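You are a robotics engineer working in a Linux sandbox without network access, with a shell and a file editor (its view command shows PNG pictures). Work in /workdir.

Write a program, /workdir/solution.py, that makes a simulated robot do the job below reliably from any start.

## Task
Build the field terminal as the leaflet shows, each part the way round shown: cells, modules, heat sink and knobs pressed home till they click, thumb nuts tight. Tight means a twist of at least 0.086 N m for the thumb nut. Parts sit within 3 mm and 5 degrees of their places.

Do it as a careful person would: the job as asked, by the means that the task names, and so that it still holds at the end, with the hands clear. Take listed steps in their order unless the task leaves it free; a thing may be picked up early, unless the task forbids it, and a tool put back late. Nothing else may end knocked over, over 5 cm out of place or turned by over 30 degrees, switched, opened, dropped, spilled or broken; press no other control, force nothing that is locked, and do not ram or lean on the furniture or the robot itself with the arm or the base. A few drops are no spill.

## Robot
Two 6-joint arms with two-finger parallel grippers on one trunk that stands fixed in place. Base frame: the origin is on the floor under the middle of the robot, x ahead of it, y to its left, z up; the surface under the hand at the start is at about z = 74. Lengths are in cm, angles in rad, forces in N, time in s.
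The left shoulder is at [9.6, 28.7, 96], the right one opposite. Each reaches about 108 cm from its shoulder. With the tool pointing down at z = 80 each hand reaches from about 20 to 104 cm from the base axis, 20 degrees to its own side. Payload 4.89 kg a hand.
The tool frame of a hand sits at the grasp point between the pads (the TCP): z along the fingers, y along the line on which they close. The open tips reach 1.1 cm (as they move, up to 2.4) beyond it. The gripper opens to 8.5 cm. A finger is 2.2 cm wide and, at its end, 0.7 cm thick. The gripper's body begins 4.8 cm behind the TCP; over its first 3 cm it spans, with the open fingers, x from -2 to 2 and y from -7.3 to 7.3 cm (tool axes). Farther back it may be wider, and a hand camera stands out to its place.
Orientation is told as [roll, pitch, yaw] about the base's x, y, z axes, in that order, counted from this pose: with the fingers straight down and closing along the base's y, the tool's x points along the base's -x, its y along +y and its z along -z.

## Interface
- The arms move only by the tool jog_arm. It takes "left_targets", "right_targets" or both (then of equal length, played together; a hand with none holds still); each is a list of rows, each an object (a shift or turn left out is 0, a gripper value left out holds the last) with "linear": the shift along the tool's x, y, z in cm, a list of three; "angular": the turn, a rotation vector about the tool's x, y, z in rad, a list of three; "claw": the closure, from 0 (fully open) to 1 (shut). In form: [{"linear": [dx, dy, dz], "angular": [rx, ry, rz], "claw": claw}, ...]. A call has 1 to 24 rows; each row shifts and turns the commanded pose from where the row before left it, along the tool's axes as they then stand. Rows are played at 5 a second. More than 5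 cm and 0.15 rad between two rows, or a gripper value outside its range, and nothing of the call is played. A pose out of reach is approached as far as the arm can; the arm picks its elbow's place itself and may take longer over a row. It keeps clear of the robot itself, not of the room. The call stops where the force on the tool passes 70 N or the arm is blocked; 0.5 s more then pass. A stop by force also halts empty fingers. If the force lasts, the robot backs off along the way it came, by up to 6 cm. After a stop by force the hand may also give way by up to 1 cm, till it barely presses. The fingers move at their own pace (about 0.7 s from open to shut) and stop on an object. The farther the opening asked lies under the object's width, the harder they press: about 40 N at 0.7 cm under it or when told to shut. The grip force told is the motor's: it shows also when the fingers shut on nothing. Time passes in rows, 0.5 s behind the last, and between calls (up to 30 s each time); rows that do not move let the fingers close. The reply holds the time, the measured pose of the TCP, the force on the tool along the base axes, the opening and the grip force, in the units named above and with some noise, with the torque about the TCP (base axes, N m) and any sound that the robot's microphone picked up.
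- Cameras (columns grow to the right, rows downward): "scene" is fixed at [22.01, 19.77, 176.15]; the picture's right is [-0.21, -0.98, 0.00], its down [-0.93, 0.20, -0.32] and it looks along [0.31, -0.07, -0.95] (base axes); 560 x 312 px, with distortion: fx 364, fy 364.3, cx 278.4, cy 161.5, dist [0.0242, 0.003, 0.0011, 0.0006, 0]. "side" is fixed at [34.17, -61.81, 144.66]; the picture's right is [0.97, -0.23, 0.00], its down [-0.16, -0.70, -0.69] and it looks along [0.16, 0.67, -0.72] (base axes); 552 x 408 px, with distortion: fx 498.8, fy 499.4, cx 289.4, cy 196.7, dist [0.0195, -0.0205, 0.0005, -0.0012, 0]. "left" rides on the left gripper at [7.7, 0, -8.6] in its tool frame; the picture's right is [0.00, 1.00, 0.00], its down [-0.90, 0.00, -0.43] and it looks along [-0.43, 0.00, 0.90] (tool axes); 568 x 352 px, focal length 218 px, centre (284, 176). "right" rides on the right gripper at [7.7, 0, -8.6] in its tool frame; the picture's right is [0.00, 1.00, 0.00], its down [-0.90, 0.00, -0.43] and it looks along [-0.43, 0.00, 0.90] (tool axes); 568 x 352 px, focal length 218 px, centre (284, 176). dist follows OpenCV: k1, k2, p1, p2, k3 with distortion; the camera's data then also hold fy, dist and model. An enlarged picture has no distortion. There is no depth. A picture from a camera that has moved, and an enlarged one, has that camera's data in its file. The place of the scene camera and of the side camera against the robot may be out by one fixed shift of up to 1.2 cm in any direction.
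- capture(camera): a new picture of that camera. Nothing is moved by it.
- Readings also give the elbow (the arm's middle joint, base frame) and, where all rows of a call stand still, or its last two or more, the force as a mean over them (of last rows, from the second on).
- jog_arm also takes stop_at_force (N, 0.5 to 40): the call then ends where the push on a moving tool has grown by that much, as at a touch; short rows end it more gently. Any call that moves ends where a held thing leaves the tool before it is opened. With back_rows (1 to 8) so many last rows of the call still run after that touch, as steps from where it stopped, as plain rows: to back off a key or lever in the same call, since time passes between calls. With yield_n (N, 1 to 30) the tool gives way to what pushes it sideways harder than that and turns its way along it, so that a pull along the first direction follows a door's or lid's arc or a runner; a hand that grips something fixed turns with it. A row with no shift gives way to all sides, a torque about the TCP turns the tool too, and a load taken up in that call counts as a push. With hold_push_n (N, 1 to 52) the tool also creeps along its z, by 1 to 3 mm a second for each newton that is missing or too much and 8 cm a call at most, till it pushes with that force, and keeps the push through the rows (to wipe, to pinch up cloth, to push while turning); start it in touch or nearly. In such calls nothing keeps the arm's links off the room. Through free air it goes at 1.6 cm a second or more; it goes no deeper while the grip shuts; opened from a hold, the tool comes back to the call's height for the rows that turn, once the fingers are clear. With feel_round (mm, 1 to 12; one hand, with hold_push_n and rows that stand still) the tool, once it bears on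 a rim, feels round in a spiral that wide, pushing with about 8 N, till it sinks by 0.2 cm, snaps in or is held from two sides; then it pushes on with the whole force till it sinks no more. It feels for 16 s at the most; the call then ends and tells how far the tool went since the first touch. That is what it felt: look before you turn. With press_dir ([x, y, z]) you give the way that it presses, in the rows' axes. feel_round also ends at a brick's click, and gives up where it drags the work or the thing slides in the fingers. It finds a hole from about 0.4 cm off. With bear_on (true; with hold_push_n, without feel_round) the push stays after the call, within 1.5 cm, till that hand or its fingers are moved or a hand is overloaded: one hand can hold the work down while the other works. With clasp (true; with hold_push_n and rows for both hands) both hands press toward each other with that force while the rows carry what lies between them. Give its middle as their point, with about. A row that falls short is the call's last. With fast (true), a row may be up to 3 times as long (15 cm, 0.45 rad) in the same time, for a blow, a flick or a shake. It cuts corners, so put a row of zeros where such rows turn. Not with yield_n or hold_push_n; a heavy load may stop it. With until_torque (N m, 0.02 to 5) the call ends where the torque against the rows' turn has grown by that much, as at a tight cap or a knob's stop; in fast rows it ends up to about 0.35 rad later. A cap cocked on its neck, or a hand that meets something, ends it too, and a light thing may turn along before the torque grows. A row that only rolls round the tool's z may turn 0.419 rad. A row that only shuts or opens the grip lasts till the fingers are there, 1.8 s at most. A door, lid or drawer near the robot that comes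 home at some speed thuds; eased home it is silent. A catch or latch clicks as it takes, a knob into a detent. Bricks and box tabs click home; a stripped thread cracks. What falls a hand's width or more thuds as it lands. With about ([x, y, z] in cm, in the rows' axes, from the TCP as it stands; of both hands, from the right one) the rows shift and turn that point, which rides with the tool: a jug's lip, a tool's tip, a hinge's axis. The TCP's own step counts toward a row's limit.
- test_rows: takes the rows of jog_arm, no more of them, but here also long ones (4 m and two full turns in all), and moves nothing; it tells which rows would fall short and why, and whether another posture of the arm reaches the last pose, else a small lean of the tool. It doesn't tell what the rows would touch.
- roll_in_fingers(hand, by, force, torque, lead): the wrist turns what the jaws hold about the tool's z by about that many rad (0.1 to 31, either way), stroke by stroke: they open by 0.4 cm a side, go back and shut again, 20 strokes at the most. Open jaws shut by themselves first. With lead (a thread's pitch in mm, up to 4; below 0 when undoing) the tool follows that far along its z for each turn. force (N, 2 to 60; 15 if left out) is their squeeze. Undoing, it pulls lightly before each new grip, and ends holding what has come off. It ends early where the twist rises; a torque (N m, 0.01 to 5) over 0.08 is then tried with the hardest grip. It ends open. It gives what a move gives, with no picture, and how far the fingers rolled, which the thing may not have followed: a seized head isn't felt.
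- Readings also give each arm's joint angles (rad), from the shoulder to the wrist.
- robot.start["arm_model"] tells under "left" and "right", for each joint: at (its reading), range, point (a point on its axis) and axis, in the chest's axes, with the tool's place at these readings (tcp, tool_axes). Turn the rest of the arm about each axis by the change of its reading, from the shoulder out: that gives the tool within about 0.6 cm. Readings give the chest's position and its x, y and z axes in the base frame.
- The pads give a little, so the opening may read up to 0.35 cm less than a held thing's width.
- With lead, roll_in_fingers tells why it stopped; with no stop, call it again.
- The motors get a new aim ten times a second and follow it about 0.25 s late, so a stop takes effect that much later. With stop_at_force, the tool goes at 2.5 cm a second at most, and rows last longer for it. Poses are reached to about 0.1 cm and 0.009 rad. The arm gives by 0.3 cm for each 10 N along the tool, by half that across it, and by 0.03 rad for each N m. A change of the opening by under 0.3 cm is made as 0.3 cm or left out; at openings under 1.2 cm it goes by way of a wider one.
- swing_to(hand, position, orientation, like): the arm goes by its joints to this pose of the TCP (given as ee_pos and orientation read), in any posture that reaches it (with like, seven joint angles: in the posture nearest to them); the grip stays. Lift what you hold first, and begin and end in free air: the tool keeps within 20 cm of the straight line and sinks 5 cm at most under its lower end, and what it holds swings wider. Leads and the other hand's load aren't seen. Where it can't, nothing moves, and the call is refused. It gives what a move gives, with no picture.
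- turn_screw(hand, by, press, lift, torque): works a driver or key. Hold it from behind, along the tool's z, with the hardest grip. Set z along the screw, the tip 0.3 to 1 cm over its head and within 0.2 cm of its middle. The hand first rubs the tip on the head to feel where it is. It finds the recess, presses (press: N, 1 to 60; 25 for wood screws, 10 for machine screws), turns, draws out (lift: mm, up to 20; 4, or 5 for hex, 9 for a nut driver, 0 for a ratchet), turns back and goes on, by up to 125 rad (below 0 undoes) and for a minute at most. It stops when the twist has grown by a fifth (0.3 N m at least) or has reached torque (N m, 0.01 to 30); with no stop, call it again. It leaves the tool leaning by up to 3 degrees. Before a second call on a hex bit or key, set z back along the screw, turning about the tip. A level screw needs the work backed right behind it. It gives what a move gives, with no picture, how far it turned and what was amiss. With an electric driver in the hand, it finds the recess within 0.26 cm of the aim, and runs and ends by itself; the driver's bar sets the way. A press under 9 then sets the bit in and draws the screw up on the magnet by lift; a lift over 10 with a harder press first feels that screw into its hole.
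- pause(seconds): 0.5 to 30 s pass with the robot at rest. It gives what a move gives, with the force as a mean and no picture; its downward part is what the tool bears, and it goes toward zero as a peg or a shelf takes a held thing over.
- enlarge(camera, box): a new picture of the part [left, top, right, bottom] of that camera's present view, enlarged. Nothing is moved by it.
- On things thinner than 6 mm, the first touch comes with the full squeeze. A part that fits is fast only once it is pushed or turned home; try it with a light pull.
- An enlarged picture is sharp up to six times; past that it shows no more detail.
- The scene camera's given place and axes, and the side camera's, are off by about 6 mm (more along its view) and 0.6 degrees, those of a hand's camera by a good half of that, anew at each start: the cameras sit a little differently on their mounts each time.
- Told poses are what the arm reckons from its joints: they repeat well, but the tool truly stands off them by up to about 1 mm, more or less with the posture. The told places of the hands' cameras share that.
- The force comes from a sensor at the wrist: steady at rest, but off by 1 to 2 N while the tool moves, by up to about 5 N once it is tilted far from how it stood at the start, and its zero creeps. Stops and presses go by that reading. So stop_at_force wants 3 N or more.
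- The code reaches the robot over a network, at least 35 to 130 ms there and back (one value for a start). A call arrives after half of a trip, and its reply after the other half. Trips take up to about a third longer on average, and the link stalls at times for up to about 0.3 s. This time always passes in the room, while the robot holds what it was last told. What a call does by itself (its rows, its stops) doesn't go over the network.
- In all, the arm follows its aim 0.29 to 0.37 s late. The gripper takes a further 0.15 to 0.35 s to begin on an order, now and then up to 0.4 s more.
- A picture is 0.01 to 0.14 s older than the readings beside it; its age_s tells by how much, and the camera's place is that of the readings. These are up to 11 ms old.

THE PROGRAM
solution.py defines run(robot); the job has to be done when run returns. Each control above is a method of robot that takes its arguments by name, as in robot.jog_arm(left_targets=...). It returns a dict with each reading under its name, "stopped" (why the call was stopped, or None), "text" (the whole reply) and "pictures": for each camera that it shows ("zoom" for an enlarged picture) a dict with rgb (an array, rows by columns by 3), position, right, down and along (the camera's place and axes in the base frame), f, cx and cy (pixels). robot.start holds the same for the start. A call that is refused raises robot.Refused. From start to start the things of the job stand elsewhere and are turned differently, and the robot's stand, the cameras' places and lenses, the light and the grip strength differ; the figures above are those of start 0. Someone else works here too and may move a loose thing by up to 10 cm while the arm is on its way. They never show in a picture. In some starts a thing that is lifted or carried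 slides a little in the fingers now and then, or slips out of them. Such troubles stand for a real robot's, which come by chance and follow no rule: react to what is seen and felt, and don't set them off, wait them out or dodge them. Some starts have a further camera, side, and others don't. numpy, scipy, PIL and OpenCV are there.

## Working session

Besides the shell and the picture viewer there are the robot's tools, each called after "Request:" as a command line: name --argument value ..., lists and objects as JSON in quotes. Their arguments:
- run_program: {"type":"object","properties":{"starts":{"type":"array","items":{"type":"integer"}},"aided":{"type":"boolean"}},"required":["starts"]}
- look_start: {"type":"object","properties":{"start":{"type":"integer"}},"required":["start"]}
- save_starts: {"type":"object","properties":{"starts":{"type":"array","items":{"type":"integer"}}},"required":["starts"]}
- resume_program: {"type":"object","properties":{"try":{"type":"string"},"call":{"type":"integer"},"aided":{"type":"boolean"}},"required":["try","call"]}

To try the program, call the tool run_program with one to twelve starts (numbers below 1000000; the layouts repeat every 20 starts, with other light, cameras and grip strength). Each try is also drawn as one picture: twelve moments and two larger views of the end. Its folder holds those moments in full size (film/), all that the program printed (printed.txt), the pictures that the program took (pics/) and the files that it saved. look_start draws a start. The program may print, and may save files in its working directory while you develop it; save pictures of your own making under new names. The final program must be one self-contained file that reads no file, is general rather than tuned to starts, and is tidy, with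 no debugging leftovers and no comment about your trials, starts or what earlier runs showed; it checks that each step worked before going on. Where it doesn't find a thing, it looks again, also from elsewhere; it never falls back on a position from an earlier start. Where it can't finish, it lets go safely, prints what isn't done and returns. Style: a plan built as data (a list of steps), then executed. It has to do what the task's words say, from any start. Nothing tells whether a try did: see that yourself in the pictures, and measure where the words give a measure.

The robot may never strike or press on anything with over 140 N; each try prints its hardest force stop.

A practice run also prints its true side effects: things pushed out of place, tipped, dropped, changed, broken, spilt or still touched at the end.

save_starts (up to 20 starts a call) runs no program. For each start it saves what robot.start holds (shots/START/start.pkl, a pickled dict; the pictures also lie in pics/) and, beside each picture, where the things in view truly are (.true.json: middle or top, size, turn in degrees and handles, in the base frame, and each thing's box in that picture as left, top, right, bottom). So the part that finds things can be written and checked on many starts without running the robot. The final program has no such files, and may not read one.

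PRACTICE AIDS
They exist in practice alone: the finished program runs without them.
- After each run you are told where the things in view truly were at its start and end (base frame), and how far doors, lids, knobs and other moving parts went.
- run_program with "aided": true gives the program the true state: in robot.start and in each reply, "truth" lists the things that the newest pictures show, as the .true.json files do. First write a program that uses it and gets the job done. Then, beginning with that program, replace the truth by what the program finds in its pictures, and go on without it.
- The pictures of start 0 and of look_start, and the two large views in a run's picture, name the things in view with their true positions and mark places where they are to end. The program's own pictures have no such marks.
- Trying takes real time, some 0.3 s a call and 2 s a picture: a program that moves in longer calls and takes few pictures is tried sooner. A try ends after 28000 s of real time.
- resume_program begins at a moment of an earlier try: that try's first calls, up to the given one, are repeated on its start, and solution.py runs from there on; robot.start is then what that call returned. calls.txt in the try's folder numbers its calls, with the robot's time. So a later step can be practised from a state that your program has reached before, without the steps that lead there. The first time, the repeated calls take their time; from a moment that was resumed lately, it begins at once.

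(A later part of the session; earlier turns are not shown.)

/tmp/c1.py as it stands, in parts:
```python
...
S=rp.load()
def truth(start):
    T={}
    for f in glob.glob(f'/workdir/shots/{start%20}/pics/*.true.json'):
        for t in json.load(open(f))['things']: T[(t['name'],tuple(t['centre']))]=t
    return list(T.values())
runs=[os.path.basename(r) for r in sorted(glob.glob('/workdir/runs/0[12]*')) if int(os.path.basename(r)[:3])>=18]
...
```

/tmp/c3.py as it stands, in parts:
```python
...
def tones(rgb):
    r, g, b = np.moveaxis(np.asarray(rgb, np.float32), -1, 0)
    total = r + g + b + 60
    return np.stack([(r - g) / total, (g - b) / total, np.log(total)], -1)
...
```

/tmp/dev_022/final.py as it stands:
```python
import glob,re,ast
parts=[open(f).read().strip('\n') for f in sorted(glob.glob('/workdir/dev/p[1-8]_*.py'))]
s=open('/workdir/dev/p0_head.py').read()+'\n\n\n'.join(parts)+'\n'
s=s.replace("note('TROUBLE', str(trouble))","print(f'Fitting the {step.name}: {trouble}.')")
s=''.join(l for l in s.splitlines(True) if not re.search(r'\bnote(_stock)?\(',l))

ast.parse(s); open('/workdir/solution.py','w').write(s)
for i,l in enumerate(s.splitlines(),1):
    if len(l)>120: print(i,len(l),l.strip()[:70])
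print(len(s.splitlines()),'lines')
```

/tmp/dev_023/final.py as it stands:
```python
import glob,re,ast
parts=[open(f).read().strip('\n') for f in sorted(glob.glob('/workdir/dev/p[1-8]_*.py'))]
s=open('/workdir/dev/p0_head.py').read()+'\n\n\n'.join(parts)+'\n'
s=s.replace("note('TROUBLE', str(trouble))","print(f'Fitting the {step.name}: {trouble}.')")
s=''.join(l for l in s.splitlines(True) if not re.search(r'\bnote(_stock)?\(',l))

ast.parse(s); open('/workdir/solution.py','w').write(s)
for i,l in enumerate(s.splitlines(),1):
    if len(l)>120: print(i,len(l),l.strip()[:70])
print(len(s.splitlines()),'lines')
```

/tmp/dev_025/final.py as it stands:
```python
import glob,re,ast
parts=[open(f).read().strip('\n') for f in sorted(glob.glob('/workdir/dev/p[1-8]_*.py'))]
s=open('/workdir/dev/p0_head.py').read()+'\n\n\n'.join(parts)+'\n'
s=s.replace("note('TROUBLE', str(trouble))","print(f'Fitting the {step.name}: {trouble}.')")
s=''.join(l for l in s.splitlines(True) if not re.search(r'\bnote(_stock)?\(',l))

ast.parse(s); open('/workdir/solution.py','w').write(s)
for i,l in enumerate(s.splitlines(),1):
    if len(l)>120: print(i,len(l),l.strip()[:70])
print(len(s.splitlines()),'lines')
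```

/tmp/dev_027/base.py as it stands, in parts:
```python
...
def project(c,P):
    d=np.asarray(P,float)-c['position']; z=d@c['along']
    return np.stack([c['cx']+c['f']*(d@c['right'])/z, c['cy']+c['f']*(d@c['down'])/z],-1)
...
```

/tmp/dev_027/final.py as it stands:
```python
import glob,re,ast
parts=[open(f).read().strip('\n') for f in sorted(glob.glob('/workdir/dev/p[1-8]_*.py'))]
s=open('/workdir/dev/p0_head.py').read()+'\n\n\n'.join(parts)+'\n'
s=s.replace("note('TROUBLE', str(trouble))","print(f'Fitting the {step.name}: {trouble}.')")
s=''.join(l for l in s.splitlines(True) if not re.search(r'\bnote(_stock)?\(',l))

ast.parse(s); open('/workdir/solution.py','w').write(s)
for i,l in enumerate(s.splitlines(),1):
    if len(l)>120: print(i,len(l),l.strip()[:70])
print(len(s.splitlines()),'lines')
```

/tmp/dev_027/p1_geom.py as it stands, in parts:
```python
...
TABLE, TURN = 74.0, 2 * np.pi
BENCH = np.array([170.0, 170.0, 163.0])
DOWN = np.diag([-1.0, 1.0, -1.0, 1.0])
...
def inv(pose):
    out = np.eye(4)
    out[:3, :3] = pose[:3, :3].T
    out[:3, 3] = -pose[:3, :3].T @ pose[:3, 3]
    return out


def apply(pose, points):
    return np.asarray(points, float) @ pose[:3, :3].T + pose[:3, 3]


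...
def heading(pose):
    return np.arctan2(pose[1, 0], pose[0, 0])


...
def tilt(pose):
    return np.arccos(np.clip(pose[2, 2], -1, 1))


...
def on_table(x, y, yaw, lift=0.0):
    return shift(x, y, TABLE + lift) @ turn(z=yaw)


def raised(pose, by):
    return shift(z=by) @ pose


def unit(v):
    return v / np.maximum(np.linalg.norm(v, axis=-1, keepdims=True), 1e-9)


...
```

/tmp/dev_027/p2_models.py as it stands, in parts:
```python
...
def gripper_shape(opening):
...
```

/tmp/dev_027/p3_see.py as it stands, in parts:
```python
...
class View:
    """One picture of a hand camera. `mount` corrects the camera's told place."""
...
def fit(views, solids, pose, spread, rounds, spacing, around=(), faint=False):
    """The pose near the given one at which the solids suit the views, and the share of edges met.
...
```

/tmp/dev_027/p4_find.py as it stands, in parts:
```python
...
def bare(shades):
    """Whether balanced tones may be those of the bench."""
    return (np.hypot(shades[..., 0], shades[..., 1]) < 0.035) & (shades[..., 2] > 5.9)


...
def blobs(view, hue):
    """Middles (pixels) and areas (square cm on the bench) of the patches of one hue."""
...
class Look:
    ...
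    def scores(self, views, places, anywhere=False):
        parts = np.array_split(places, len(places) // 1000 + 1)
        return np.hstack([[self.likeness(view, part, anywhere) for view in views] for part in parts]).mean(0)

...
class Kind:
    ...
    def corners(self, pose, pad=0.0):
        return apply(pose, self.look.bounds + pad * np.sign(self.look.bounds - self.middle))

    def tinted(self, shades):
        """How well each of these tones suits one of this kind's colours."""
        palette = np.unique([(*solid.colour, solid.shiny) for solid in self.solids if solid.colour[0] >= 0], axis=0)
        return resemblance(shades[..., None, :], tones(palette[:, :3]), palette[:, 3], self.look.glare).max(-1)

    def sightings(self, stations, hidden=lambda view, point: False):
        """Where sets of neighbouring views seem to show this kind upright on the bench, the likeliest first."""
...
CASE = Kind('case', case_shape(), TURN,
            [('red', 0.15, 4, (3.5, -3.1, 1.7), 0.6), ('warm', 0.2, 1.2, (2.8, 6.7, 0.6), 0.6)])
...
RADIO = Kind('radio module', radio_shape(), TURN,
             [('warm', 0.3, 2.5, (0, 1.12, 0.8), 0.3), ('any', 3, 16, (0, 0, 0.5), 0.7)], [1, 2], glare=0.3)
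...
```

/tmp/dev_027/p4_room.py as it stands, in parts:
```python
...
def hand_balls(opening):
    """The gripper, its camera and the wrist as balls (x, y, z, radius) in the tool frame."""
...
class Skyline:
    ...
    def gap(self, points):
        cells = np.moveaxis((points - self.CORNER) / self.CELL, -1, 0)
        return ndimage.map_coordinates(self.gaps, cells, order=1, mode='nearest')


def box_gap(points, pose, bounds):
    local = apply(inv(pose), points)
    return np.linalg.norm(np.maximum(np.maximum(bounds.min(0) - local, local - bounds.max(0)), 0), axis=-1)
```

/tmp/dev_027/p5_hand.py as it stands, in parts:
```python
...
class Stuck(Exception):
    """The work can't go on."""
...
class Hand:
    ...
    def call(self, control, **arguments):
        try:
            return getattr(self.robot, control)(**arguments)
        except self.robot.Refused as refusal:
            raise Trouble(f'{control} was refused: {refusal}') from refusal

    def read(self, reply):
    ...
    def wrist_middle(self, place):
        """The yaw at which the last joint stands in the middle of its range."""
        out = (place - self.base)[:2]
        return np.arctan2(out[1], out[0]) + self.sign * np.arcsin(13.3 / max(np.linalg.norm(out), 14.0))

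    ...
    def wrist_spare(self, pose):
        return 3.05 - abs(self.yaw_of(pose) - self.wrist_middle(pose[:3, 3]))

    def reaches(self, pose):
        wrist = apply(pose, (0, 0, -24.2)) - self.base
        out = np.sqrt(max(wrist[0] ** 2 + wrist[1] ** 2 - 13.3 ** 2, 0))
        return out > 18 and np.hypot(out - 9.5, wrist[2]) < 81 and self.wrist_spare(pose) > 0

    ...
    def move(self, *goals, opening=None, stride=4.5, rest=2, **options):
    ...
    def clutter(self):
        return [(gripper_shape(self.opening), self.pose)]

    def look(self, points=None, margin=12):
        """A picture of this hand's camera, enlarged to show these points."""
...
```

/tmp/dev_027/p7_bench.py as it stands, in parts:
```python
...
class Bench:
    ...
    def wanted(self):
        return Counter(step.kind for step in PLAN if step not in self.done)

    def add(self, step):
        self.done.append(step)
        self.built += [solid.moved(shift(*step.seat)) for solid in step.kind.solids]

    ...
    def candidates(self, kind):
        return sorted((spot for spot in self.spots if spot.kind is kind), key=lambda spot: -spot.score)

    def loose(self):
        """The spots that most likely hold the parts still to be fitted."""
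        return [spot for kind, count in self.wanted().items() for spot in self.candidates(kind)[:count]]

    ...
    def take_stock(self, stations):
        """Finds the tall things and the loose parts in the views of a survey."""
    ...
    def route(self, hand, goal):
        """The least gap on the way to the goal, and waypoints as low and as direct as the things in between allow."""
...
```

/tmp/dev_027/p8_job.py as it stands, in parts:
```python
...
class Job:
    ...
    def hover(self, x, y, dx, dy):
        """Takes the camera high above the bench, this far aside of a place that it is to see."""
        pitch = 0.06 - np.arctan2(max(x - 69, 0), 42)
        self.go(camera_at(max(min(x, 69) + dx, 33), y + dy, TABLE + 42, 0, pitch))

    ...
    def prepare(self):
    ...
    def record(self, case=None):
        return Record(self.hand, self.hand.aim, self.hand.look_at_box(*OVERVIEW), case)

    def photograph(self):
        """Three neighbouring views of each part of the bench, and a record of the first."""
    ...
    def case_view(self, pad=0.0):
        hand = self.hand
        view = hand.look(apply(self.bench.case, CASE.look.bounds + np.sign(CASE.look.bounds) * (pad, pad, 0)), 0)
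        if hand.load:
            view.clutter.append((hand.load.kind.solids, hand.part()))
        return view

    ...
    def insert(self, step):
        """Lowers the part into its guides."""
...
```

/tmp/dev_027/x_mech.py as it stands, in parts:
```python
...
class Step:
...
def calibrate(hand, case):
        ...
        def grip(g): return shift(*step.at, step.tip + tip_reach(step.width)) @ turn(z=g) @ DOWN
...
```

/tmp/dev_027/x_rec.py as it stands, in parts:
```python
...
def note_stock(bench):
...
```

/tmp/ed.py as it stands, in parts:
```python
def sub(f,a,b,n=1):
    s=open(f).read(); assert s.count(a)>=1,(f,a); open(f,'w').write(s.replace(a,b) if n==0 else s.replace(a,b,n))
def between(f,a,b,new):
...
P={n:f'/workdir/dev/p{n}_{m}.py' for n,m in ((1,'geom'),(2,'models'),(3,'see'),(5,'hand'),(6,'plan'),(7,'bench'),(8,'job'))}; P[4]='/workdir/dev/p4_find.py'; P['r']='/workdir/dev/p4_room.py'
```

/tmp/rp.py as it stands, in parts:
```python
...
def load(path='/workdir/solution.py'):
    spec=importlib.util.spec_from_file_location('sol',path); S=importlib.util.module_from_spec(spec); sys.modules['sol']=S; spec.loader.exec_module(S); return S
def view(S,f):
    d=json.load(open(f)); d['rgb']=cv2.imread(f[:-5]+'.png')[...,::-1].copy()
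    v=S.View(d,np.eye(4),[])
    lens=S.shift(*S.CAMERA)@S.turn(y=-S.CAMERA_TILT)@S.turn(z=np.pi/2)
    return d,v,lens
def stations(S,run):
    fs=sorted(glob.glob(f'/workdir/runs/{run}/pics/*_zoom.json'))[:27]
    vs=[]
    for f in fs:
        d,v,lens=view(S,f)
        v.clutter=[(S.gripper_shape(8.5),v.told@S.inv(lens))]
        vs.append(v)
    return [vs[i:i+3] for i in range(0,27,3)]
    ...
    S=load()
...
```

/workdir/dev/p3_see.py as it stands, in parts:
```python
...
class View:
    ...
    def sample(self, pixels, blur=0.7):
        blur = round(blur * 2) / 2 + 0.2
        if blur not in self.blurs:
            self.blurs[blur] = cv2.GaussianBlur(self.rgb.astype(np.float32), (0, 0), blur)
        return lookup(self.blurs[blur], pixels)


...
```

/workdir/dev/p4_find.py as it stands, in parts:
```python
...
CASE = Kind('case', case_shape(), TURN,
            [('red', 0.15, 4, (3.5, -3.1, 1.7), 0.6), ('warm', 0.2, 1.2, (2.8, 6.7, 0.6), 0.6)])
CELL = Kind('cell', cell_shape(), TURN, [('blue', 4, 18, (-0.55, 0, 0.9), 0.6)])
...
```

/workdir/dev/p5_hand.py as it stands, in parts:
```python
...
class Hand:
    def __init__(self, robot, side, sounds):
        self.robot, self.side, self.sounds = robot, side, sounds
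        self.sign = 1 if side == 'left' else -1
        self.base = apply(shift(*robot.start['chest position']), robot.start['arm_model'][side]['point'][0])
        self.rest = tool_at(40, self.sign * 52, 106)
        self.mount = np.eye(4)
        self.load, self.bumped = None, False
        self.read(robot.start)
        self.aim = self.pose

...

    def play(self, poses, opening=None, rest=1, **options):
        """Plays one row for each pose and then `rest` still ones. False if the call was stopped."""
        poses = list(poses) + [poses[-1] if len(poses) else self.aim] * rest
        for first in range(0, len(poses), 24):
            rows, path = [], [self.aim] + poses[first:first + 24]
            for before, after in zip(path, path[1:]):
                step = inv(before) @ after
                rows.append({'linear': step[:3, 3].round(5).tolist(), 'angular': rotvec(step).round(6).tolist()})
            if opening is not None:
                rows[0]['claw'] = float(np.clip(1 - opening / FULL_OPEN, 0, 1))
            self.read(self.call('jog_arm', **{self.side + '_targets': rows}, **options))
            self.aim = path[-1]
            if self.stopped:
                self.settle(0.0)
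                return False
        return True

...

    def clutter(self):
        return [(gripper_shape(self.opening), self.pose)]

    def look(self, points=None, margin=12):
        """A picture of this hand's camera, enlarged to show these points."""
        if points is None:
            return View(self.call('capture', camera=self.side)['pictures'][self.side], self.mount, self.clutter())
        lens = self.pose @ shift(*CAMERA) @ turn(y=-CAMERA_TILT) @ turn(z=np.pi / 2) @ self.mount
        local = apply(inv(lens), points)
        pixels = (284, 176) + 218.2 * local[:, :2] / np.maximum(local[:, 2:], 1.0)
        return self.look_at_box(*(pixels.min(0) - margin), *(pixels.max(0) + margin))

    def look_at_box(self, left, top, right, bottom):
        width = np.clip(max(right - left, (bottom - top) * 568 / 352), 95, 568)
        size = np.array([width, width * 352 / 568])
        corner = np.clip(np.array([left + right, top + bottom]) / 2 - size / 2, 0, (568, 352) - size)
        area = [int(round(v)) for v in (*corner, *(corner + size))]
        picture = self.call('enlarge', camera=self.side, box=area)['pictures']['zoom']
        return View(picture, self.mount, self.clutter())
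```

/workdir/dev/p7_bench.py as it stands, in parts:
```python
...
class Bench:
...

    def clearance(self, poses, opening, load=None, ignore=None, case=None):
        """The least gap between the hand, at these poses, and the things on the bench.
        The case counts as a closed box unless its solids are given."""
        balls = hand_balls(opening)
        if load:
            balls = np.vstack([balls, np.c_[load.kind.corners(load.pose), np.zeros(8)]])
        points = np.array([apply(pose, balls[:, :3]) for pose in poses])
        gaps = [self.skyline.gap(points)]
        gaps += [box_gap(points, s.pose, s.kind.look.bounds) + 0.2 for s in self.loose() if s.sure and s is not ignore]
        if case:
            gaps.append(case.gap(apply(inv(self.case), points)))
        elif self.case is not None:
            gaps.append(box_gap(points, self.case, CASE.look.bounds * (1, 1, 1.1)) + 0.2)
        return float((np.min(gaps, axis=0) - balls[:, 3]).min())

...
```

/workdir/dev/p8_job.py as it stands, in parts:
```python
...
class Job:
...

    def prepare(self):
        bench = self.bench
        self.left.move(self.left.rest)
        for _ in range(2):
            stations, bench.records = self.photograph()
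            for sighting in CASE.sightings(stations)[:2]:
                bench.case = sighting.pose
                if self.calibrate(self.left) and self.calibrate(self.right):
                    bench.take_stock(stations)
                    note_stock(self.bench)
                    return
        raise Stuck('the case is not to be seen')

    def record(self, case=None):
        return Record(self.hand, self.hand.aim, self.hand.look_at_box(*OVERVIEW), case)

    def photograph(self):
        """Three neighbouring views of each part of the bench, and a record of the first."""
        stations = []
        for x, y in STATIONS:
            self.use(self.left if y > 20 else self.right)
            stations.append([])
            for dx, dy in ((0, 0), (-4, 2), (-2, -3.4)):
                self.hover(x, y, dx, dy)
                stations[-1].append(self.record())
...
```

```bash
cd /workdir && sed -n 1,22p dev/p3_see.py; sed -n 1,30p dev/p4_find.py; sed -n 100,122p dev/p7_bench.py; grep -n "def grasp_for" -A32 dev/p8_job.py; grep -n "def put_down" -A30 dev/p8_job.py; cat dev/x_rec.py; cat /tmp/t1.py
```

```text
# ----------------------------------------------------------------------------
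# Pictures, and fitting shapes to the edges in them
# ----------------------------------------------------------------------------

class View:
    """One picture of a hand camera. `mount` corrects the camera's told place."""

    def __init__(self, picture, mount, clutter):
        self.rgb = picture['rgb']
        self.f, self.centre = picture['f'], np.array([picture['cx'], picture['cy']]) - 0.5
        self.size = np.array(self.rgb.shape[1::-1])
        self.told = shift(*picture['position'])
        axes = np.c_[picture['right'], picture['down'], picture['along']]
        self.told[:3, :3] = Rotation.from_matrix(axes).as_matrix()
        self.mount, self.clutter = mount, list(clutter)
        self.blurs, self.tones, self.hidden = {}, None, None

    @property
    def pose(self):
        return self.told @ self.mount

    def pixels(self, points):
# ----------------------------------------------------------------------------
# Finding things by their colours
# ----------------------------------------------------------------------------

def tones(rgb):
    """Redness, yellowness and the log of the brightness."""
    r, g, b = np.moveaxis(np.asarray(rgb, np.float32), -1, 0)
    total = r + g + b + 60
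    return np.stack([(r - g) / total, (g - b) / total, np.log(total)], -1)


def balanced(view):
    """The picture's tones, with the light and the colour cast set by the bare bench."""
    if view.tones is None:
        image = cv2.GaussianBlur(view.rgb.astype(np.float32), (0, 0), 0.8)
        raw = tones(image)
        smooth = np.abs(raw[..., 2] - cv2.blur(raw[..., 2], (9, 9))) < 0.015
        plain = smooth & (np.abs(raw[..., :2]).max(-1) < 0.06)
        if plain.sum() < 500:
            plain = np.ones_like(plain)
        plain &= raw[..., 2] > np.percentile(raw[..., 2][plain], 90) - 0.35
        view.tones = tones(image * BENCH / np.median(image[plain], axis=0))
    return view.tones


def bare(shades):
    """Whether balanced tones may be those of the bench."""
    return (np.hypot(shades[..., 0], shades[..., 1]) < 0.035) & (shades[..., 2] > 5.9)


            gaps.append(case.gap(apply(inv(self.case), points)))
        elif self.case is not None:
            gaps.append(box_gap(points, self.case, CASE.look.bounds * (1, 1, 1.1)) + 0.2)
        return float((np.min(gaps, axis=0) - balls[:, 3]).min())

    def route(self, hand, goal):
        """The least gap on the way to the goal, and waypoints as low and as direct as the things in between allow."""
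        start, routes = hand.aim, []
        ends = min(self.clearance([pose], hand.opening, hand.load) for pose in (start, goal))
        for rise, out, back in sorted(product((0, 4, 9, 15, 22), (0, 6, 13), (0, 6, 13)), key=sum):
            height = min(start[2, 3], goal[2, 3]) + rise
            first, last = (raised(pose, max(height - pose[2, 3], 0)) for pose in (start, goal))
            points = [first, shift(x=-out) @ first, shift(x=-back) @ last, last, goal]
            points = [b for a, b in zip([start] + points, points) if not np.allclose(a, b)] or [goal]
            poses = [pose for a, b in zip([start] + points, points) for pose in hand.line(a, b, 2.0)]
            if all(hand.reaches(pose) for pose in points[:-1]):
                routes.append((self.clearance(poses, hand.opening, hand.load), points))
                if routes[-1][0] > min(2.0, ends - 0.1):
                    break
        return max(routes, key=lambda route: route[0], default=(0, [goal]))

    def free(self, points):
        """Whether the survey showed nothing but the bench at these points."""
275:    def grasp_for(self, spot):
276-        """The hand and grip that take this part best, if any does; a grip fit for the case is preferred."""
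277-        bench, tried, choices = self.bench, self.tried_at(spot), [(-np.inf, None, None)]
278-        near = [solid for solid in bench.built
279-                if np.linalg.norm(apply(bench.case, solid.middle) - spot.middle) < solid.radius + 10]
280-        case = Solids(near) if near and not spot.sure else None
281-        for grip in chain(*(grip.variants(spot) for grip in GRIPS if grip.kind is spot.kind)):
282-            tool, ground = spot.pose @ grip.pose(), spot.pose @ grip.ground()
283-            if tilt(tool @ DOWN) > 1.0:
284-                continue
285-            poses = [spot.pose @ grip.pose(above) for above in (0, 1, 2, 5, 8)]
286-            gap = min(bench.clearance(poses, self.opening_for(spot, grip), ignore=spot, case=case),
287-                      bench.clearance([tool], grip.width, ignore=spot, case=case) + 0.1)
288-            merit = min(gap, 1.2) + 0.03 * min(gap, 5) + 4 * min(gap - 0.05, 0)
289-            merit += 0.9 * (grip.fits and spot.sure and not grip.less) - 0.5 * grip.less - 0.3 * bool(grip.aside)
290-            merit -= 0.3 * abs(wrap(grip.tumble * TURN / 4 + grip.lean)) + 0.3 * tilt(ground) + 0.5 * abs(tool[2, 1])
291-            merit -= 1.5 * sum(map(grip.resembles, tried)) + 6 * max(TABLE - ground[2, 3] - grip.tip - 0.05, 0)
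292-            for hand in self.hands if spot.sure or gap > -1.2 else ():
293-                if hand.sign * tool[1, 3] > -14 and hand.reaches(raised(tool, 8)):
294-                    ease = 0.02 * hand.wrist_spare(tool) - 0.3 * (hand.wrist_spare(tool) < 0.25)
295-                    ease += 0.003 * hand.sign * tool[1, 3] + 0.04 * (hand is self.hand)
296-                    choices.append((merit + ease, hand, grip))
297-        note('  grasp', spot.middle, tilt(spot.pose), *[c[1] and (c[1].side, round(c[2].turn, 2), c[2].tumble, c[2].lean, c[2].less, round(float(c[2].aside), 1), round(float(c[0]), 1)) for c in [max(choices, key=lambda c: c[0])]])
298-        return max(choices, key=lambda choice: choice[0])[1:]
299-
300-    @staticmethod
301-    def opening_for(spot, grip):
302-        return min(grip.width + (1.4 if spot.sure else 0.9), FULL_OPEN)
303-
304-    def pick(self, kind):
305-        """Takes hold of a part of this kind, wherever it lies."""
306-        bench, surveys = self.bench, 0
307-        for attempt in range(24):
434:    def put_down(self):
435-        """Sets the part down where there is room, as upright as the tool can hold it."""
436-        hand, bench = self.hand, self.bench
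437-        load, kind = hand.load, hand.load.kind
438-        self.lift()
439-        place, up = bench.open_place(kind, hand), (DOWN @ load.pose)[:3, 2]
440-        pitch = np.clip(-np.arctan2(up[0], up[2]), -0.87, 0.87)
441-        tools = []
442-        for swing in (0, 1, -1, 2, -2, 3, -3, 4):
443-            tool = tool_at(0, 0, 0, hand.yaw_of(hand.aim) + swing * TURN / 8, pitch)
444-            corners = kind.corners(tool @ load.pose)
445-            tools.append(shift(*(place - np.r_[corners.mean(0)[:2], corners[:, 2].min()])) @ tool)
446-        tool = max(tools, key=lambda tool: (hand.reaches(raised(tool, 7)) and hand.wrist_spare(tool) > 0.4,
447-                                            min(bench.clearance([tool], load.grip.width + 1.4), 2)))
448-        self.go(raised(tool, CARRY - TABLE))
449-        if hand.feel(raised(tool, 1.8)):
450-            hand.feel(raised(tool, -0.6), 5, 0.15)
451-        pose = hand.part()
452-        note('  put down', pose[:3, 3], tilt(pose), pitch)
453-        if hand.holding() and tilt(pose) < 0.2 and not (kind.lift or load.grip.tumble):
454-            bench.enter(Spot(kind, on_table(*pose[:2, 3], heading(pose)), URGENT, sure=True))
455-        else:
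456-            bench.enter(Spot(kind, pose, URGENT))
457-        hand.load = None
458-        hand.fingers(min(load.grip.width + 1.4, FULL_OPEN))
459-        self.lift()
460-
461-    def let_go(self):
462-        """Puts down whatever is held, or notes where it was lost, and takes the hand up."""
463-        hand = self.hand
464-        if hand.holding():
import pickle, time, traceback
class Recorder:
    def __init__(self, robot):
        self.robot, self.start, self.Refused, self.log = robot, robot.start, robot.Refused, []
        self.n = 0; self.t = 0
    def __getattr__(self, name):
        def call(**k):
            if self.n >= CAP: raise SystemError('call cap')
            r = getattr(self.robot, name)(**k); self.n += 1; self.t = r.get('time_s', self.t)
            s = dict(r); s['pictures'] = {c: {**p, 'rgb': cv2.imencode('.png', p['rgb'])[1]} for c, p in r.get('pictures', {}).items()}
            self.log.append((name, k, s))
            if r['stopped'] and not any(w in r['stopped'] for w in ('as far along','twist at the','torque grew')): note('   STOP', r['stopped'][:120])
            if r.get('heard'): note('   HEARD', r['heard'])
            return r
        return call
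    def save(self):
        s = {k: v for k, v in self.start.items() if k != 'pictures'}
        pickle.dump((s, self.log), open('log.pkl', 'wb'))
CAP = 1500; REC = None; OUT = open('notes.txt', 'w')
np.set_printoptions(precision=2, suppress=True, linewidth=200)
def note(*a):
    print(f'[{REC.n} {REC.t:.0f}s]' if REC else '', *[round(float(v), 2) if isinstance(v, (float, np.floating)) else v[:17] if isinstance(v, str) and ('as far along' in v or 'twist at' in v) else v for v in a], file=OUT, flush=True)
def six(p): return np.r_[p[:3, 3], rotvec(p)]
def note_stock(bench):
    for kind, n in bench.wanted().items(): note(kind.name, [(round(float(s.score), 2), *s.pose[:2, 3].round(1).tolist()) for s in bench.candidates(kind)[:n + 1]])
_run = run
def run(robot):
    global REC
    REC = Recorder(robot)
    try: _run(REC)
    except Exception: print(traceback.format_exc()[-900:])
    finally: REC.save()
# smoke test: the new program on the replies of an old run, as long as the calls agree
import sys,os,shutil; sys.path.insert(0,'/workdir/dev'); from replay import replay
os.makedirs('/workdir/runs/tmp',exist_ok=True); shutil.copy('/workdir/solution.py','/workdir/runs/tmp/solution.py')
os.system(f'ln -sf /workdir/runs/{sys.argv[1]}/log.pkl /workdir/runs/tmp/log.pkl')
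def hook(G,F,J,L):
    import traceback; G['traceback']=traceback
    G['note']=lambda *a: print(F.n,*[str(x)[-300:] for x in a]) if any(w in str(a[0]) for w in ('grasp','located','Traceback','Error','TROUBLE')) and 'at grasp' not in a[0] else None
replay('tmp',hook=hook); shutil.rmtree('/workdir/runs/tmp')
```

```bash
cd /workdir && python3 - <<'E'
exec(open('/tmp/ed.py').read())
sub(P[3],'''    """One picture of a hand camera. `mount` corrects the camera's told place."""

    def __init__(self, picture, mount, clutter):
        self.rgb = picture['rgb']
''','''    """One picture of a hand camera. `gains` correct the camera's colours, and `mount` its told place."""

    def __init__(self, picture, gains, mount, clutter):
        self.rgb = (picture['rgb'] * gains).astype(np.float32)
''')
sub(P[3],'self.rgb.astype(np.float32), (0, 0), blur','self.rgb, (0, 0), blur')
sub(P['r'],'view.rgb.astype(np.float32)','view.rgb')
between(P[4],'def balanced(view):','def bare(','''def bench_gains(image, tint):
    """The gains that give the bench its usual colour. It is taken for what is plain, bright and at most so tinted."""
    raw = tones(image)
    smooth = np.abs(raw[..., 2] - cv2.blur(raw[..., 2], (9, 9))) < 0.015
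    plain = smooth & (np.abs(raw[..., :2]).max(-1) < tint)
    if plain.sum() < 500:
        plain = np.ones_like(plain)
    plain &= raw[..., 2] > np.percentile(raw[..., 2][plain], 90) - 0.35
    return BENCH / np.median(image[plain], axis=0)


def balanced(view):
    """The picture's tones, with the light and the colour cast set by the bare bench."""
    if view.tones is None:
        image = cv2.GaussianBlur(view.rgb, (0, 0), 0.8)
        view.tones = tones(image * bench_gains(image, 0.06))
    return view.tones


''')
sub(P[4],"[('red', 0.15, 4, (3.5, -3.1, 1.7), 0.6), ('warm', 0.2, 1.2, (2.8, 6.7, 0.6), 0.6)])","[('red', 0.15, 4, (3.5, -3.1, 1.7), 0.6), ('dark', 150, 330, (0, 0, 1.5), 1.2)])")
sub(P[5],"        self.mount = np.eye(4)\n","        self.gains = bench_gains(cv2.GaussianBlur(robot.start['pictures'][side]['rgb'], (0, 0), 1.5), np.inf)\n        self.mount = np.eye(4)\n")
sub(P[5],"            return View(self.call('capture', camera=self.side)['pictures'][self.side], self.mount, self.clutter())","            return self.view(self.call('capture', camera=self.side)['pictures'][self.side])")
sub(P[5],"""        picture = self.call('enlarge', camera=self.side, box=area)['pictures']['zoom']
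        return View(picture, self.mount, self.clutter())""","""        return self.view(self.call('enlarge', camera=self.side, box=area)['pictures']['zoom'])""")
sub(P[5],"""    def clutter(self):
        return [(gripper_shape(self.opening), self.pose)]
""","""    def view(self, picture):
        return View(picture, self.gains, self.mount, [(gripper_shape(self.opening), self.pose)])
""")
sub(P[5],"""    def play(self, poses""","""    def wrist_housings(self, pose):
        \"\"\"Points along the middle of the joints between the forearm and the hand.\"\"\"
        wrist = apply(pose, (0, 0, -24.2))
        yaw = self.wrist_middle(wrist)
        across = np.array([-np.sin(yaw), np.cos(yaw), 0.0])
        back = unit(np.cross(across, pose[:3, 2]))
        return wrist + np.array([(6, 0), (13, 0), (10, 7), (10, 15)]) @ np.array([back, self.sign * across])

    def play(self, poses""")
between(P[7],'    def clearance(self, poses','    def route(','''    def gap(self, points, ignore=None, case=None):
        """How far points are from the things on the bench. The case is a closed box unless its solids are given."""
        gaps = [self.skyline.gap(points)]
        gaps += [box_gap(points, s.pose, s.kind.look.bounds) + 0.2 for s in self.loose() if s.sure and s is not ignore]
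        if case:
            gaps.append(case.gap(apply(inv(self.case), points)))
        elif self.case is not None:
            gaps.append(box_gap(points, self.case, CASE.look.bounds * (1, 1, 1.1)) + 0.2)
        return np.min(gaps, axis=0)

    def clearance(self, poses, opening, load=None, ignore=None, case=None):
        """The least gap between the hand, at these poses, and the things on the bench."""
        balls = hand_balls(opening)
        if load:
            balls = np.vstack([balls, np.c_[load.kind.corners(load.pose), np.zeros(8)]])
        points = np.array([apply(pose, balls[:, :3]) for pose in poses])
        return float((self.gap(points, ignore, case) - balls[:, 3]).min())

    def wrist_clearance(self, hand, poses):
        """The least gap under the wrist, which comes low where the tool leans far."""
        points = np.array([hand.wrist_housings(pose) for pose in poses if tilt(pose @ DOWN) > 0.55]).reshape(-1, 3)
        return float(np.minimum(self.gap(points), points[:, 2] - TABLE).min() - 5.5) if len(points) else np.inf

''')
sub(P[7],'''        start, routes = hand.aim, []
        ends = min(self.clearance([pose], hand.opening, hand.load) for pose in (start, goal))
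''','''        def least_gap(poses):
            return min(self.clearance(poses, hand.opening, hand.load), self.wrist_clearance(hand, poses))

        start, routes = hand.aim, []
        ends = least_gap([start, goal])
''')
sub(P[7],"routes.append((self.clearance(poses, hand.opening, hand.load), points))","routes.append((least_gap(poses), points))")
sub(P[8],"                if hand.sign * tool[1, 3] > -14 and hand.reaches(raised(tool, 8)):\n","                within = hand.sign * tool[1, 3] > -14 and hand.reaches(raised(tool, 8))\n                if within and bench.wrist_clearance(hand, [tool]) > 0:\n")
sub(P[8],"""hand.wrist_spare(tool) > 0.4,
                                            min(bench.clearance([tool], load.grip.width + 1.4), 2)))""","""hand.wrist_spare(tool) > 0.4,
                                            min(bench.clearance([tool], load.grip.width + 1.4),
                                                bench.wrist_clearance(hand, [tool]), 2)))""")
between(P[8],'    def prepare(self):','    def record(self','''    def prepare(self):
        for _ in range(3):
            try:
                if self.survey():
                    return
            except Trouble as trouble:
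                print(f'While surveying the bench: {trouble}.')
        raise Stuck('the case is not to be seen')

    def survey(self):
        """Finds the case and makes sure of it from high above, calibrates on it, and takes stock of the bench."""
        bench = self.bench
        self.left.move(self.left.rest)
        stations, bench.records = self.photograph()
        for sighting in CASE.sightings(stations)[:3]:
            bench.case = sighting.pose
            self.hover(*bench.case[:2, 3], -6, 0)
            if self.measure_case([self.case_view(2)]) and self.calibrate(self.left) and self.calibrate(self.right):
                bench.take_stock(stations)
                note_stock(self.bench)
                return True
        return False

''')
E
grep -n "\.clutter()" dev/p*.py; python3 dev/final.py
sed -i 's/^def view(S,f):/def view(S,f,gains=1.0,spoil=None):/; s/    v=S.View(d,np.eye(4),\[\])/    if spoil: d["rgb"]=spoil(d["rgb"])\n    v=S.View(d,gains,np.eye(4),[])/' /tmp/rp.py
python3 - <<'E'
s=open('/tmp/rp.py').read()
s=s.replace("def stations(S,run):","def stations(S,run,spoil=None):\n    G={}\n    for side in ('left','right'):\n        im=cv2.imread(f'/workdir/runs/{run}/pics/000_{side}.png')[...,::-1].copy()\n        if spoil: im=spoil(im)\n        G[side]=S.bench_gains(cv2.GaussianBlur(im,(0,0),1.5),np.inf)")
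s=s.replace("    for f in fs:\n        d,v,lens=view(S,f)","    for i,f in enumerate(fs):\n        d,v,lens=view(S,f,G['right' if i<18 else 'left'],spoil)")
open('/tmp/rp.py','w').write(s)
E
cat > /tmp/c4.py <<'E'
import sys; sys.path.insert(0,'/tmp')
from c1 import *
class J:  # just enough of a job for measure_case
    measure_case=S.Job.measure_case
k=int(sys.argv[1]); seen=set(); out=[]
for run in runs[::-1][k::2]:
    start=int(run.split('start')[1])
    if start in seen or len(seen)>=22: continue
    seen.add(start)
    st=rp.stations(S,run); c=[t for t in truth(start) if t['name']=='terminal case'][0]
    g=[S.bench_gains(cv2.GaussianBlur(st[i][0].rgb,(0,0),0.8),0.06) for i in (4,7)]
    line=f'{start} gains {g[0].round(2)} {g[1].round(2)}'
    for s in S.CASE.sightings(st)[:3]:
        vs=[v for ss in st for v in ss]
        v=min(vs,key=lambda v: np.linalg.norm(v.project(s.pose[None,:3,3])[0]-v.size/2))
        level=S.on_table(*s.pose[:2,3],S.heading(s.pose))
        pose,share=S.fit([v],S.CASE.solids,level,(1,1,0.15,0.003,0.003,0.1),((1.0,0.6),)+S.FINE,0.2)
        ok=np.hypot(*(s.pose[:2,3]-c['centre'][:2]))<1.5
        line+=f" | {'T' if ok else 'f'} {s.score:.2f} {share:.2f}"
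    print(line,flush=True)
E
export OMP_NUM_THREADS=1 OPENBLAS_NUM_THREADS=1; (timeout 500 python3 /tmp/c4.py 0 > /tmp/c1_0.txt 2>&1 &) ; timeout 500 python3 /tmp/c4.py 1 > /tmp/c1_1.txt 2>&1; sleep 8; sort -n /tmp/c1_0.txt /tmp/c1_1.txt
```

```text
1992 lines
80 gains [1.22 1.22 1.22] [1.18 1.17 1.18] | T 0.77 0.90 | f 0.46 0.10 | f 0.43 0.24
83 gains [1.35 1.35 1.37] [1.24 1.24 1.26] | T 0.79 0.88 | f 0.46 0.09 | f 0.41 0.18
84 gains [0.97 0.97 0.97] [1.12 1.11 1.12] | T 0.78 0.83 | f 0.47 0.26 | f 0.43 0.23
84 gains [0.97 0.97 0.97] [1.12 1.11 1.12] | T 0.78 0.83 | f 0.47 0.26 | f 0.44 0.24
85 gains [1.26 1.27 1.27] [1.31 1.32 1.33] | T 0.79 0.92 | f 0.43 0.24 | f 0.41 0.19
86 gains [1.19 1.19 1.18] [1.29 1.29 1.29] | T 0.78 0.88 | f 0.45 0.17 | f 0.45 0.20
87 gains [1.27 1.27 1.27] [1.13 1.13 1.13] | T 0.79 0.89 | f 0.46 0.19 | f 0.43 0.14
88 gains [1.27 1.26 1.26] [1.27 1.27 1.28] | T 0.78 0.89 | f 0.43 0.23 | f 0.43 0.26
89 gains [1.21 1.21 1.22] [1.27 1.27 1.27] | T 0.79 0.89 | f 0.43 0.09 | f 0.43 0.11
90 gains [1.   0.99 0.99] [1.23 1.24 1.24] | T 0.77 0.84 | f 0.43 0.28 | f 0.42 0.05
91 gains [1.11 1.09 1.09] [1.25 1.25 1.26] | T 0.74 0.92 | f 0.49 0.19 | f 0.44 0.21
91 gains [1.11 1.09 1.09] [1.25 1.25 1.26] | T 0.75 0.92 | f 0.49 0.21 | f 0.45 0.19
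92 gains [0.99 0.98 0.99] [1.19 1.19 1.2 ] | T 0.76 0.87 | f 0.47 0.16 | f 0.46 0.18
93 gains [1.08 1.07 1.08] [1.2 1.2 1.2] | T 0.77 0.91 | f 0.45 0.14 | f 0.45 0.23
94 gains [1.31 1.31 1.33] [1.13 1.12 1.13] | T 0.75 0.82 | f 0.47 0.16 | f 0.47 0.22
95 gains [1.12 1.11 1.12] [1.25 1.25 1.26] | T 0.72 0.91 | f 0.51 0.32 | f 0.44 0.09
96 gains [1.08 1.05 1.05] [1.31 1.32 1.32] | T 0.80 0.86 | f 0.44 0.16 | f 0.42 0.26
97 gains [1.14 1.13 1.14] [1.44 1.43 1.44] | T 0.78 0.90 | f 0.50 0.29 | f 0.44 0.25
98 gains [1.17 1.15 1.15] [1.24 1.24 1.24] | T 0.67 0.88 | f 0.49 0.22 | f 0.43 0.19
99 gains [1.06 1.05 1.05] [1.37 1.38 1.38] | T 0.77 0.90 | f 0.48 0.21 | f 0.43 0.28
100 gains [1.01 1.   1.  ] [1.23 1.22 1.22] | T 0.80 0.91 | f 0.47 0.11 | f 0.41 0.13
101 gains [1.15 1.15 1.15] [1.12 1.12 1.11] | T 0.80 0.90 | f 0.49 0.18 | f 0.45 0.27
102 gains [1.   1.   1.01] [1.13 1.13 1.12] | T 0.80 0.90 | f 0.43 0.13 | f 0.41 0.21
103 gains [1.1  1.08 1.09] [1.23 1.22 1.22] | T 0.76 0.91 | f 0.47 0.10 | f 0.43 0.12
104 gains [1.1  1.1  1.09] [1.16 1.16 1.17] | T 0.78 0.78 | f 0.47 0.22 | f 0.43 0.24
105 gains [1.23 1.22 1.22] [1.41 1.4  1.41] | T 0.79 0.91 | f 0.43 0.26 | f 0.41 0.15
106 gains [1.17 1.16 1.16] [1.3  1.29 1.29] | T 0.82 0.90 | f 0.48 0.21 | f 0.43 0.15
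107 gains [1.3  1.3  1.31] [1.21 1.21 1.21] | T 0.80 0.90 | f 0.46 0.21 | f 0.43 0.09
108 gains [1.19 1.18 1.19] [1.25 1.25 1.26] | T 0.77 0.89 | f 0.43 0.26 | f 0.43 0.03
109 gains [1.11 1.1  1.1 ] [1.35 1.34 1.35] | T 0.80 0.91 | f 0.45 0.21 | f 0.44 0.09
110 gains [1.04 1.04 1.04] [1.18 1.18 1.18] | T 0.77 0.85 | f 0.44 0.23 | f 0.43 0.20
111 gains [1.27 1.27 1.28] [1.27 1.26 1.27] | T 0.76 0.93 | f 0.48 0.21 | f 0.44 0.24
112 gains [1.19 1.18 1.18] [1.27 1.27 1.27] | T 0.74 0.87 | f 0.47 0.18 | f 0.46 0.21
113 gains [1.21 1.21 1.21] [1.13 1.13 1.13] | T 0.79 0.90 | f 0.45 0.26 | f 0.45 0.15
114 gains [1.17 1.17 1.17] [1.15 1.14 1.14] | T 0.77 0.86 | f 0.49 0.24 | f 0.45 0.19
115 gains [1.1  1.09 1.1 ] [1.3  1.29 1.29] | T 0.71 0.88 | f 0.51 0.30 | f 0.44 0.07
116 gains [1.16 1.16 1.16] [1.2  1.19 1.2 ] | T 0.76 0.91 | f 0.43 0.22 | f 0.42 0.11
117 gains [0.96 0.95 0.95] [1.34 1.34 1.37] | T 0.77 0.89 | f 0.48 0.29 | f 0.42 0.23
118 gains [1.2 1.2 1.2] [1.16 1.15 1.16] | T 0.73 0.91 | f 0.47 0.27 | f 0.45 0.16
119 gains [1.18 1.18 1.19] [1.29 1.29 1.28] | T 0.80 0.93 | f 0.47 0.18 | f 0.45 0.24
120 gains [1.17 1.16 1.17] [1.17 1.16 1.17] | T 0.77 0.92 | f 0.49 0.25 | f 0.47 0.12
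121 gains [0.97 0.96 0.97] [1.11 1.1  1.11] | T 0.78 0.86 | f 0.47 0.15 | f 0.44 0.13
122 gains [1.04 1.03 1.04] [1.25 1.24 1.26] | T 0.80 0.92 | f 0.42 0.17 | f 0.42 0.24
123 gains [1.15 1.14 1.14] [1.27 1.27 1.27] | T 0.81 0.87 | f 0.45 0.11 | f 0.41 0.07
```

```bash
cd /workdir && cat > /tmp/c5.py <<'E'
import sys,time; sys.path.insert(0,'/tmp')
from c1 import *
rng=np.random.default_rng(1)
def mk(g,noise): return lambda im: np.clip(im*np.array(g)+rng.normal(0,noise,im.shape[:2]+(1,))+rng.normal(0,noise/2,im.shape),0,255).round().astype(np.uint8)
SP={'plain':None,'dark':mk((0.38,0.38,0.38),1.5),'orange':mk((1.22,0.98,0.75),0.5),'blue':mk((0.72,1,1.18),0.5),'bright':mk((1.45,1.45,1.45),0.5)}
NAME={'round speaker':'speaker','keyboard unit':'keyboard','display unit':'display','battery cell':'cell','encoder knob':'knob'}
mode=sys.argv[1]
for start in map(int,sys.argv[2:]):
    run=[r for r in runs if r.endswith(f'start{start}')][-1]; t0=time.time()
    st=rp.stations(S,run,SP[mode]); T=truth(start); b=S.Bench()
    ss=S.CASE.sightings(st); c=[t for t in T if t['name']=='terminal case'][0]
    b.case=ss[0].pose; b.take_stock(st)
    line=f"{mode} {start} case {ss[0].score:.2f} {np.hypot(*(b.case[:2,3]-c['centre'][:2])):.1f}"; low=[]
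    for kind,n in b.wanted().items():
        cs=b.candidates(kind); ts=[t for t in T if NAME.get(t['name'],t['name'])==kind.name]
        for t in ts:
            r=[i for i,s in enumerate(cs) if np.hypot(*(s.pose[:2,3]-t['centre'][:2]))<1.5]
            if not r: line+=f' MISSING {kind.name}'
            elif r[0]>=n: line+=f' RANK{r[0]} {kind.name}({cs[r[0]].score:.2f} vs {cs[0].score:.2f})'
            else: low.append((round(float(cs[r[0]].score),2),kind.name))
    print(line,sorted(low)[:2],f'{time.time()-t0:.0f}s',flush=True)
E
export OMP_NUM_THREADS=1 OPENBLAS_NUM_THREADS=1
(timeout 570 bash -c "python3 /tmp/c5.py plain 120 121 122 123 118; python3 /tmp/c5.py dark 112 113 114 115 116 117 118 119 120" > /tmp/c1_0.txt 2>&1 &) ; timeout 570 bash -c "python3 /tmp/c5.py orange 104 105 106 107 108; python3 /tmp/c5.py blue 109 110 111 100; python3 /tmp/c5.py bright 101 102 103 107 109" > /tmp/c1_1.txt 2>&1; sleep 5; cat /tmp/c1_0.txt /tmp/c1_1.txt
```

```text
plain 120 case 0.77 0.1 [(0.72, 'display'), (0.81, 'knob')] 17s
plain 121 case 0.78 0.1 [(0.84, 'radio module'), (0.86, 'keyboard')] 12s
plain 122 case 0.80 0.3 [(0.84, 'knob'), (0.86, 'keyboard')] 16s
plain 123 case 0.81 0.5 [(0.76, 'speaker'), (0.8, 'radio module')] 12s
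plain 118 case 0.73 0.4 [(0.79, 'radio module'), (0.85, 'face plate')] 17s
dark 112 case 0.73 0.2 [(0.81, 'radio module'), (0.84, 'knob')] 20s
dark 113 case 0.78 0.5 [(0.82, 'radio module'), (0.82, 'thumb nut')] 25s
dark 114 case 0.77 0.4 [(0.83, 'face plate'), (0.83, 'radio module')] 22s
dark 115 case 0.70 0.5 [(0.83, 'radio module'), (0.87, 'face plate')] 21s
dark 116 case 0.76 0.7 [(0.82, 'radio module'), (0.86, 'face plate')] 19s
dark 117 case 0.75 0.3 [(0.8, 'radio module'), (0.8, 'thumb nut')] 26s
orange 104 case 0.78 0.4 [(0.81, 'radio module'), (0.85, 'display')] 17s
orange 105 case 0.79 0.4 [(0.83, 'radio module'), (0.84, 'knob')] 16s
orange 106 case 0.81 0.4 [(0.81, 'keyboard'), (0.82, 'display')] 17s
orange 107 case 0.77 0.6 [(0.7, 'keyboard'), (0.83, 'knob')] 16s
orange 108 case 0.77 0.3 MISSING radio module [(0.81, 'display'), (0.83, 'face plate')] 16s
blue 109 case 0.79 0.8 [(0.82, 'radio module'), (0.87, 'face plate')] 16s
blue 110 case 0.77 0.1 [(0.73, 'radio module'), (0.83, 'knob')] 13s
blue 111 case 0.75 0.6 [(0.77, 'display'), (0.82, 'radio module')] 17s
blue 100 case 0.79 0.4 [(0.83, 'radio module'), (0.84, 'display')] 18s
bright 101 case 0.79 0.3 [(0.81, 'radio module'), (0.82, 'knob')] 14s
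bright 102 case 0.77 0.2 [(0.81, 'keyboard'), (0.82, 'radio module')] 15s
bright 103 case 0.76 0.3 RANK1 radio module(0.76 vs 0.77) [(0.73, 'speaker'), (0.8, 'display')] 15s
bright 107 case 0.71 0.6 [(0.68, 'keyboard'), (0.76, 'speaker')] 17s
bright 109 case 0.74 0.8 [(0.77, 'radio module'), (0.82, 'face plate')] 16s
```

```bash
cd /workdir && export OMP_NUM_THREADS=1 OPENBLAS_NUM_THREADS=1; sleep 30; tail -3 /tmp/c1_0.txt; cat > /tmp/c6.py <<'E'
import sys; sys.path.insert(0,'/tmp'); a=sys.argv[:]; sys.argv=['','plain']
from c5 import *
ims=[]
for start,mode in ((108,'plain'),(108,'orange'),(88,'plain'),(48,'plain')):
    run=[r for r in runs if r.endswith(f'start{start}')][-1]
    st=rp.stations(S,run,SP[mode]); t=[t for t in truth(start) if t['name']=='radio module'][0]
    print(start,mode,t['centre'],[(round(float(s.score),2),s.pose[:2,3].round(1).tolist()) for s in S.RADIO.sightings(st)[:4]])
    row=[]
    for ss in sorted(st,key=lambda ss: np.linalg.norm(ss[0].project(np.array([t['centre']]))[0]-ss[0].size/2))[:3]:
        v=ss[0]; p=v.project(np.array([t['centre']]))[0]
        row.append(cv2.resize(cv2.getRectSubPix(np.clip(v.rgb,0,255).astype(np.uint8),(100,64),tuple(map(float,p))),(300,192))[...,::-1])
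        print('   ',S.RADIO.look.scores(ss,np.array([[*t['centre'][:2],np.radians(t['yaw']),0]])).round(2),[(h,round(ar,1)) for h in ('warm','any') for px,ar in S.blobs(v,h) if np.linalg.norm(px-p)<18])
    ims.append(np.hstack(row))
cv2.imwrite('/tmp/a.jpg',np.vstack(ims))
E
timeout 300 python3 /tmp/c6.py
```

```text
dark 117 case 0.75 0.3 [(0.8, 'radio module'), (0.8, 'thumb nut')] 26s
dark 118 case 0.73 0.4 [(0.79, 'radio module'), (0.85, 'face plate')] 24s
dark 119 case 0.80 0.1 [(0.79, 'display'), (0.86, 'radio module')] 23s
108 plain [88.3, -30.2, 74.5] [(0.73, [86.3, -30.6]), (0.68, [60.4, 30.2]), (0.68, [44.0, 8.1]), (0.68, [53.8, 17.5])]
    [0.59] [('warm', 1.2)]
    [0.33] []
    [0.45] []
108 orange [88.3, -30.2, 74.5] [(0.73, [86.3, -30.6]), (0.69, [60.4, 30.2]), (0.68, [44.0, 8.1]), (0.67, [53.8, 17.5])]
    [0.59] [('warm', 1.1)]
    [0.33] []
    [0.45] []
88 plain [88.3, -30.2, 74.5] [(0.74, [85.9, -30.8]), (0.68, [43.7, 7.8]), (0.68, [60.4, 30.5]), (0.68, [53.9, 17.4])]
    [0.62] [('warm', 1.1)]
    [0.33] []
    [0.39] []
48 plain [88.3, -30.2, 74.5] [(0.75, [86.2, -30.5]), (0.68, [54.1, 17.3]), (0.68, [43.9, 7.8]), (0.68, [47.1, 8.9])]
    [0.68] [('warm', 1.1)]
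    [0.33] []
    [0.45] []
```

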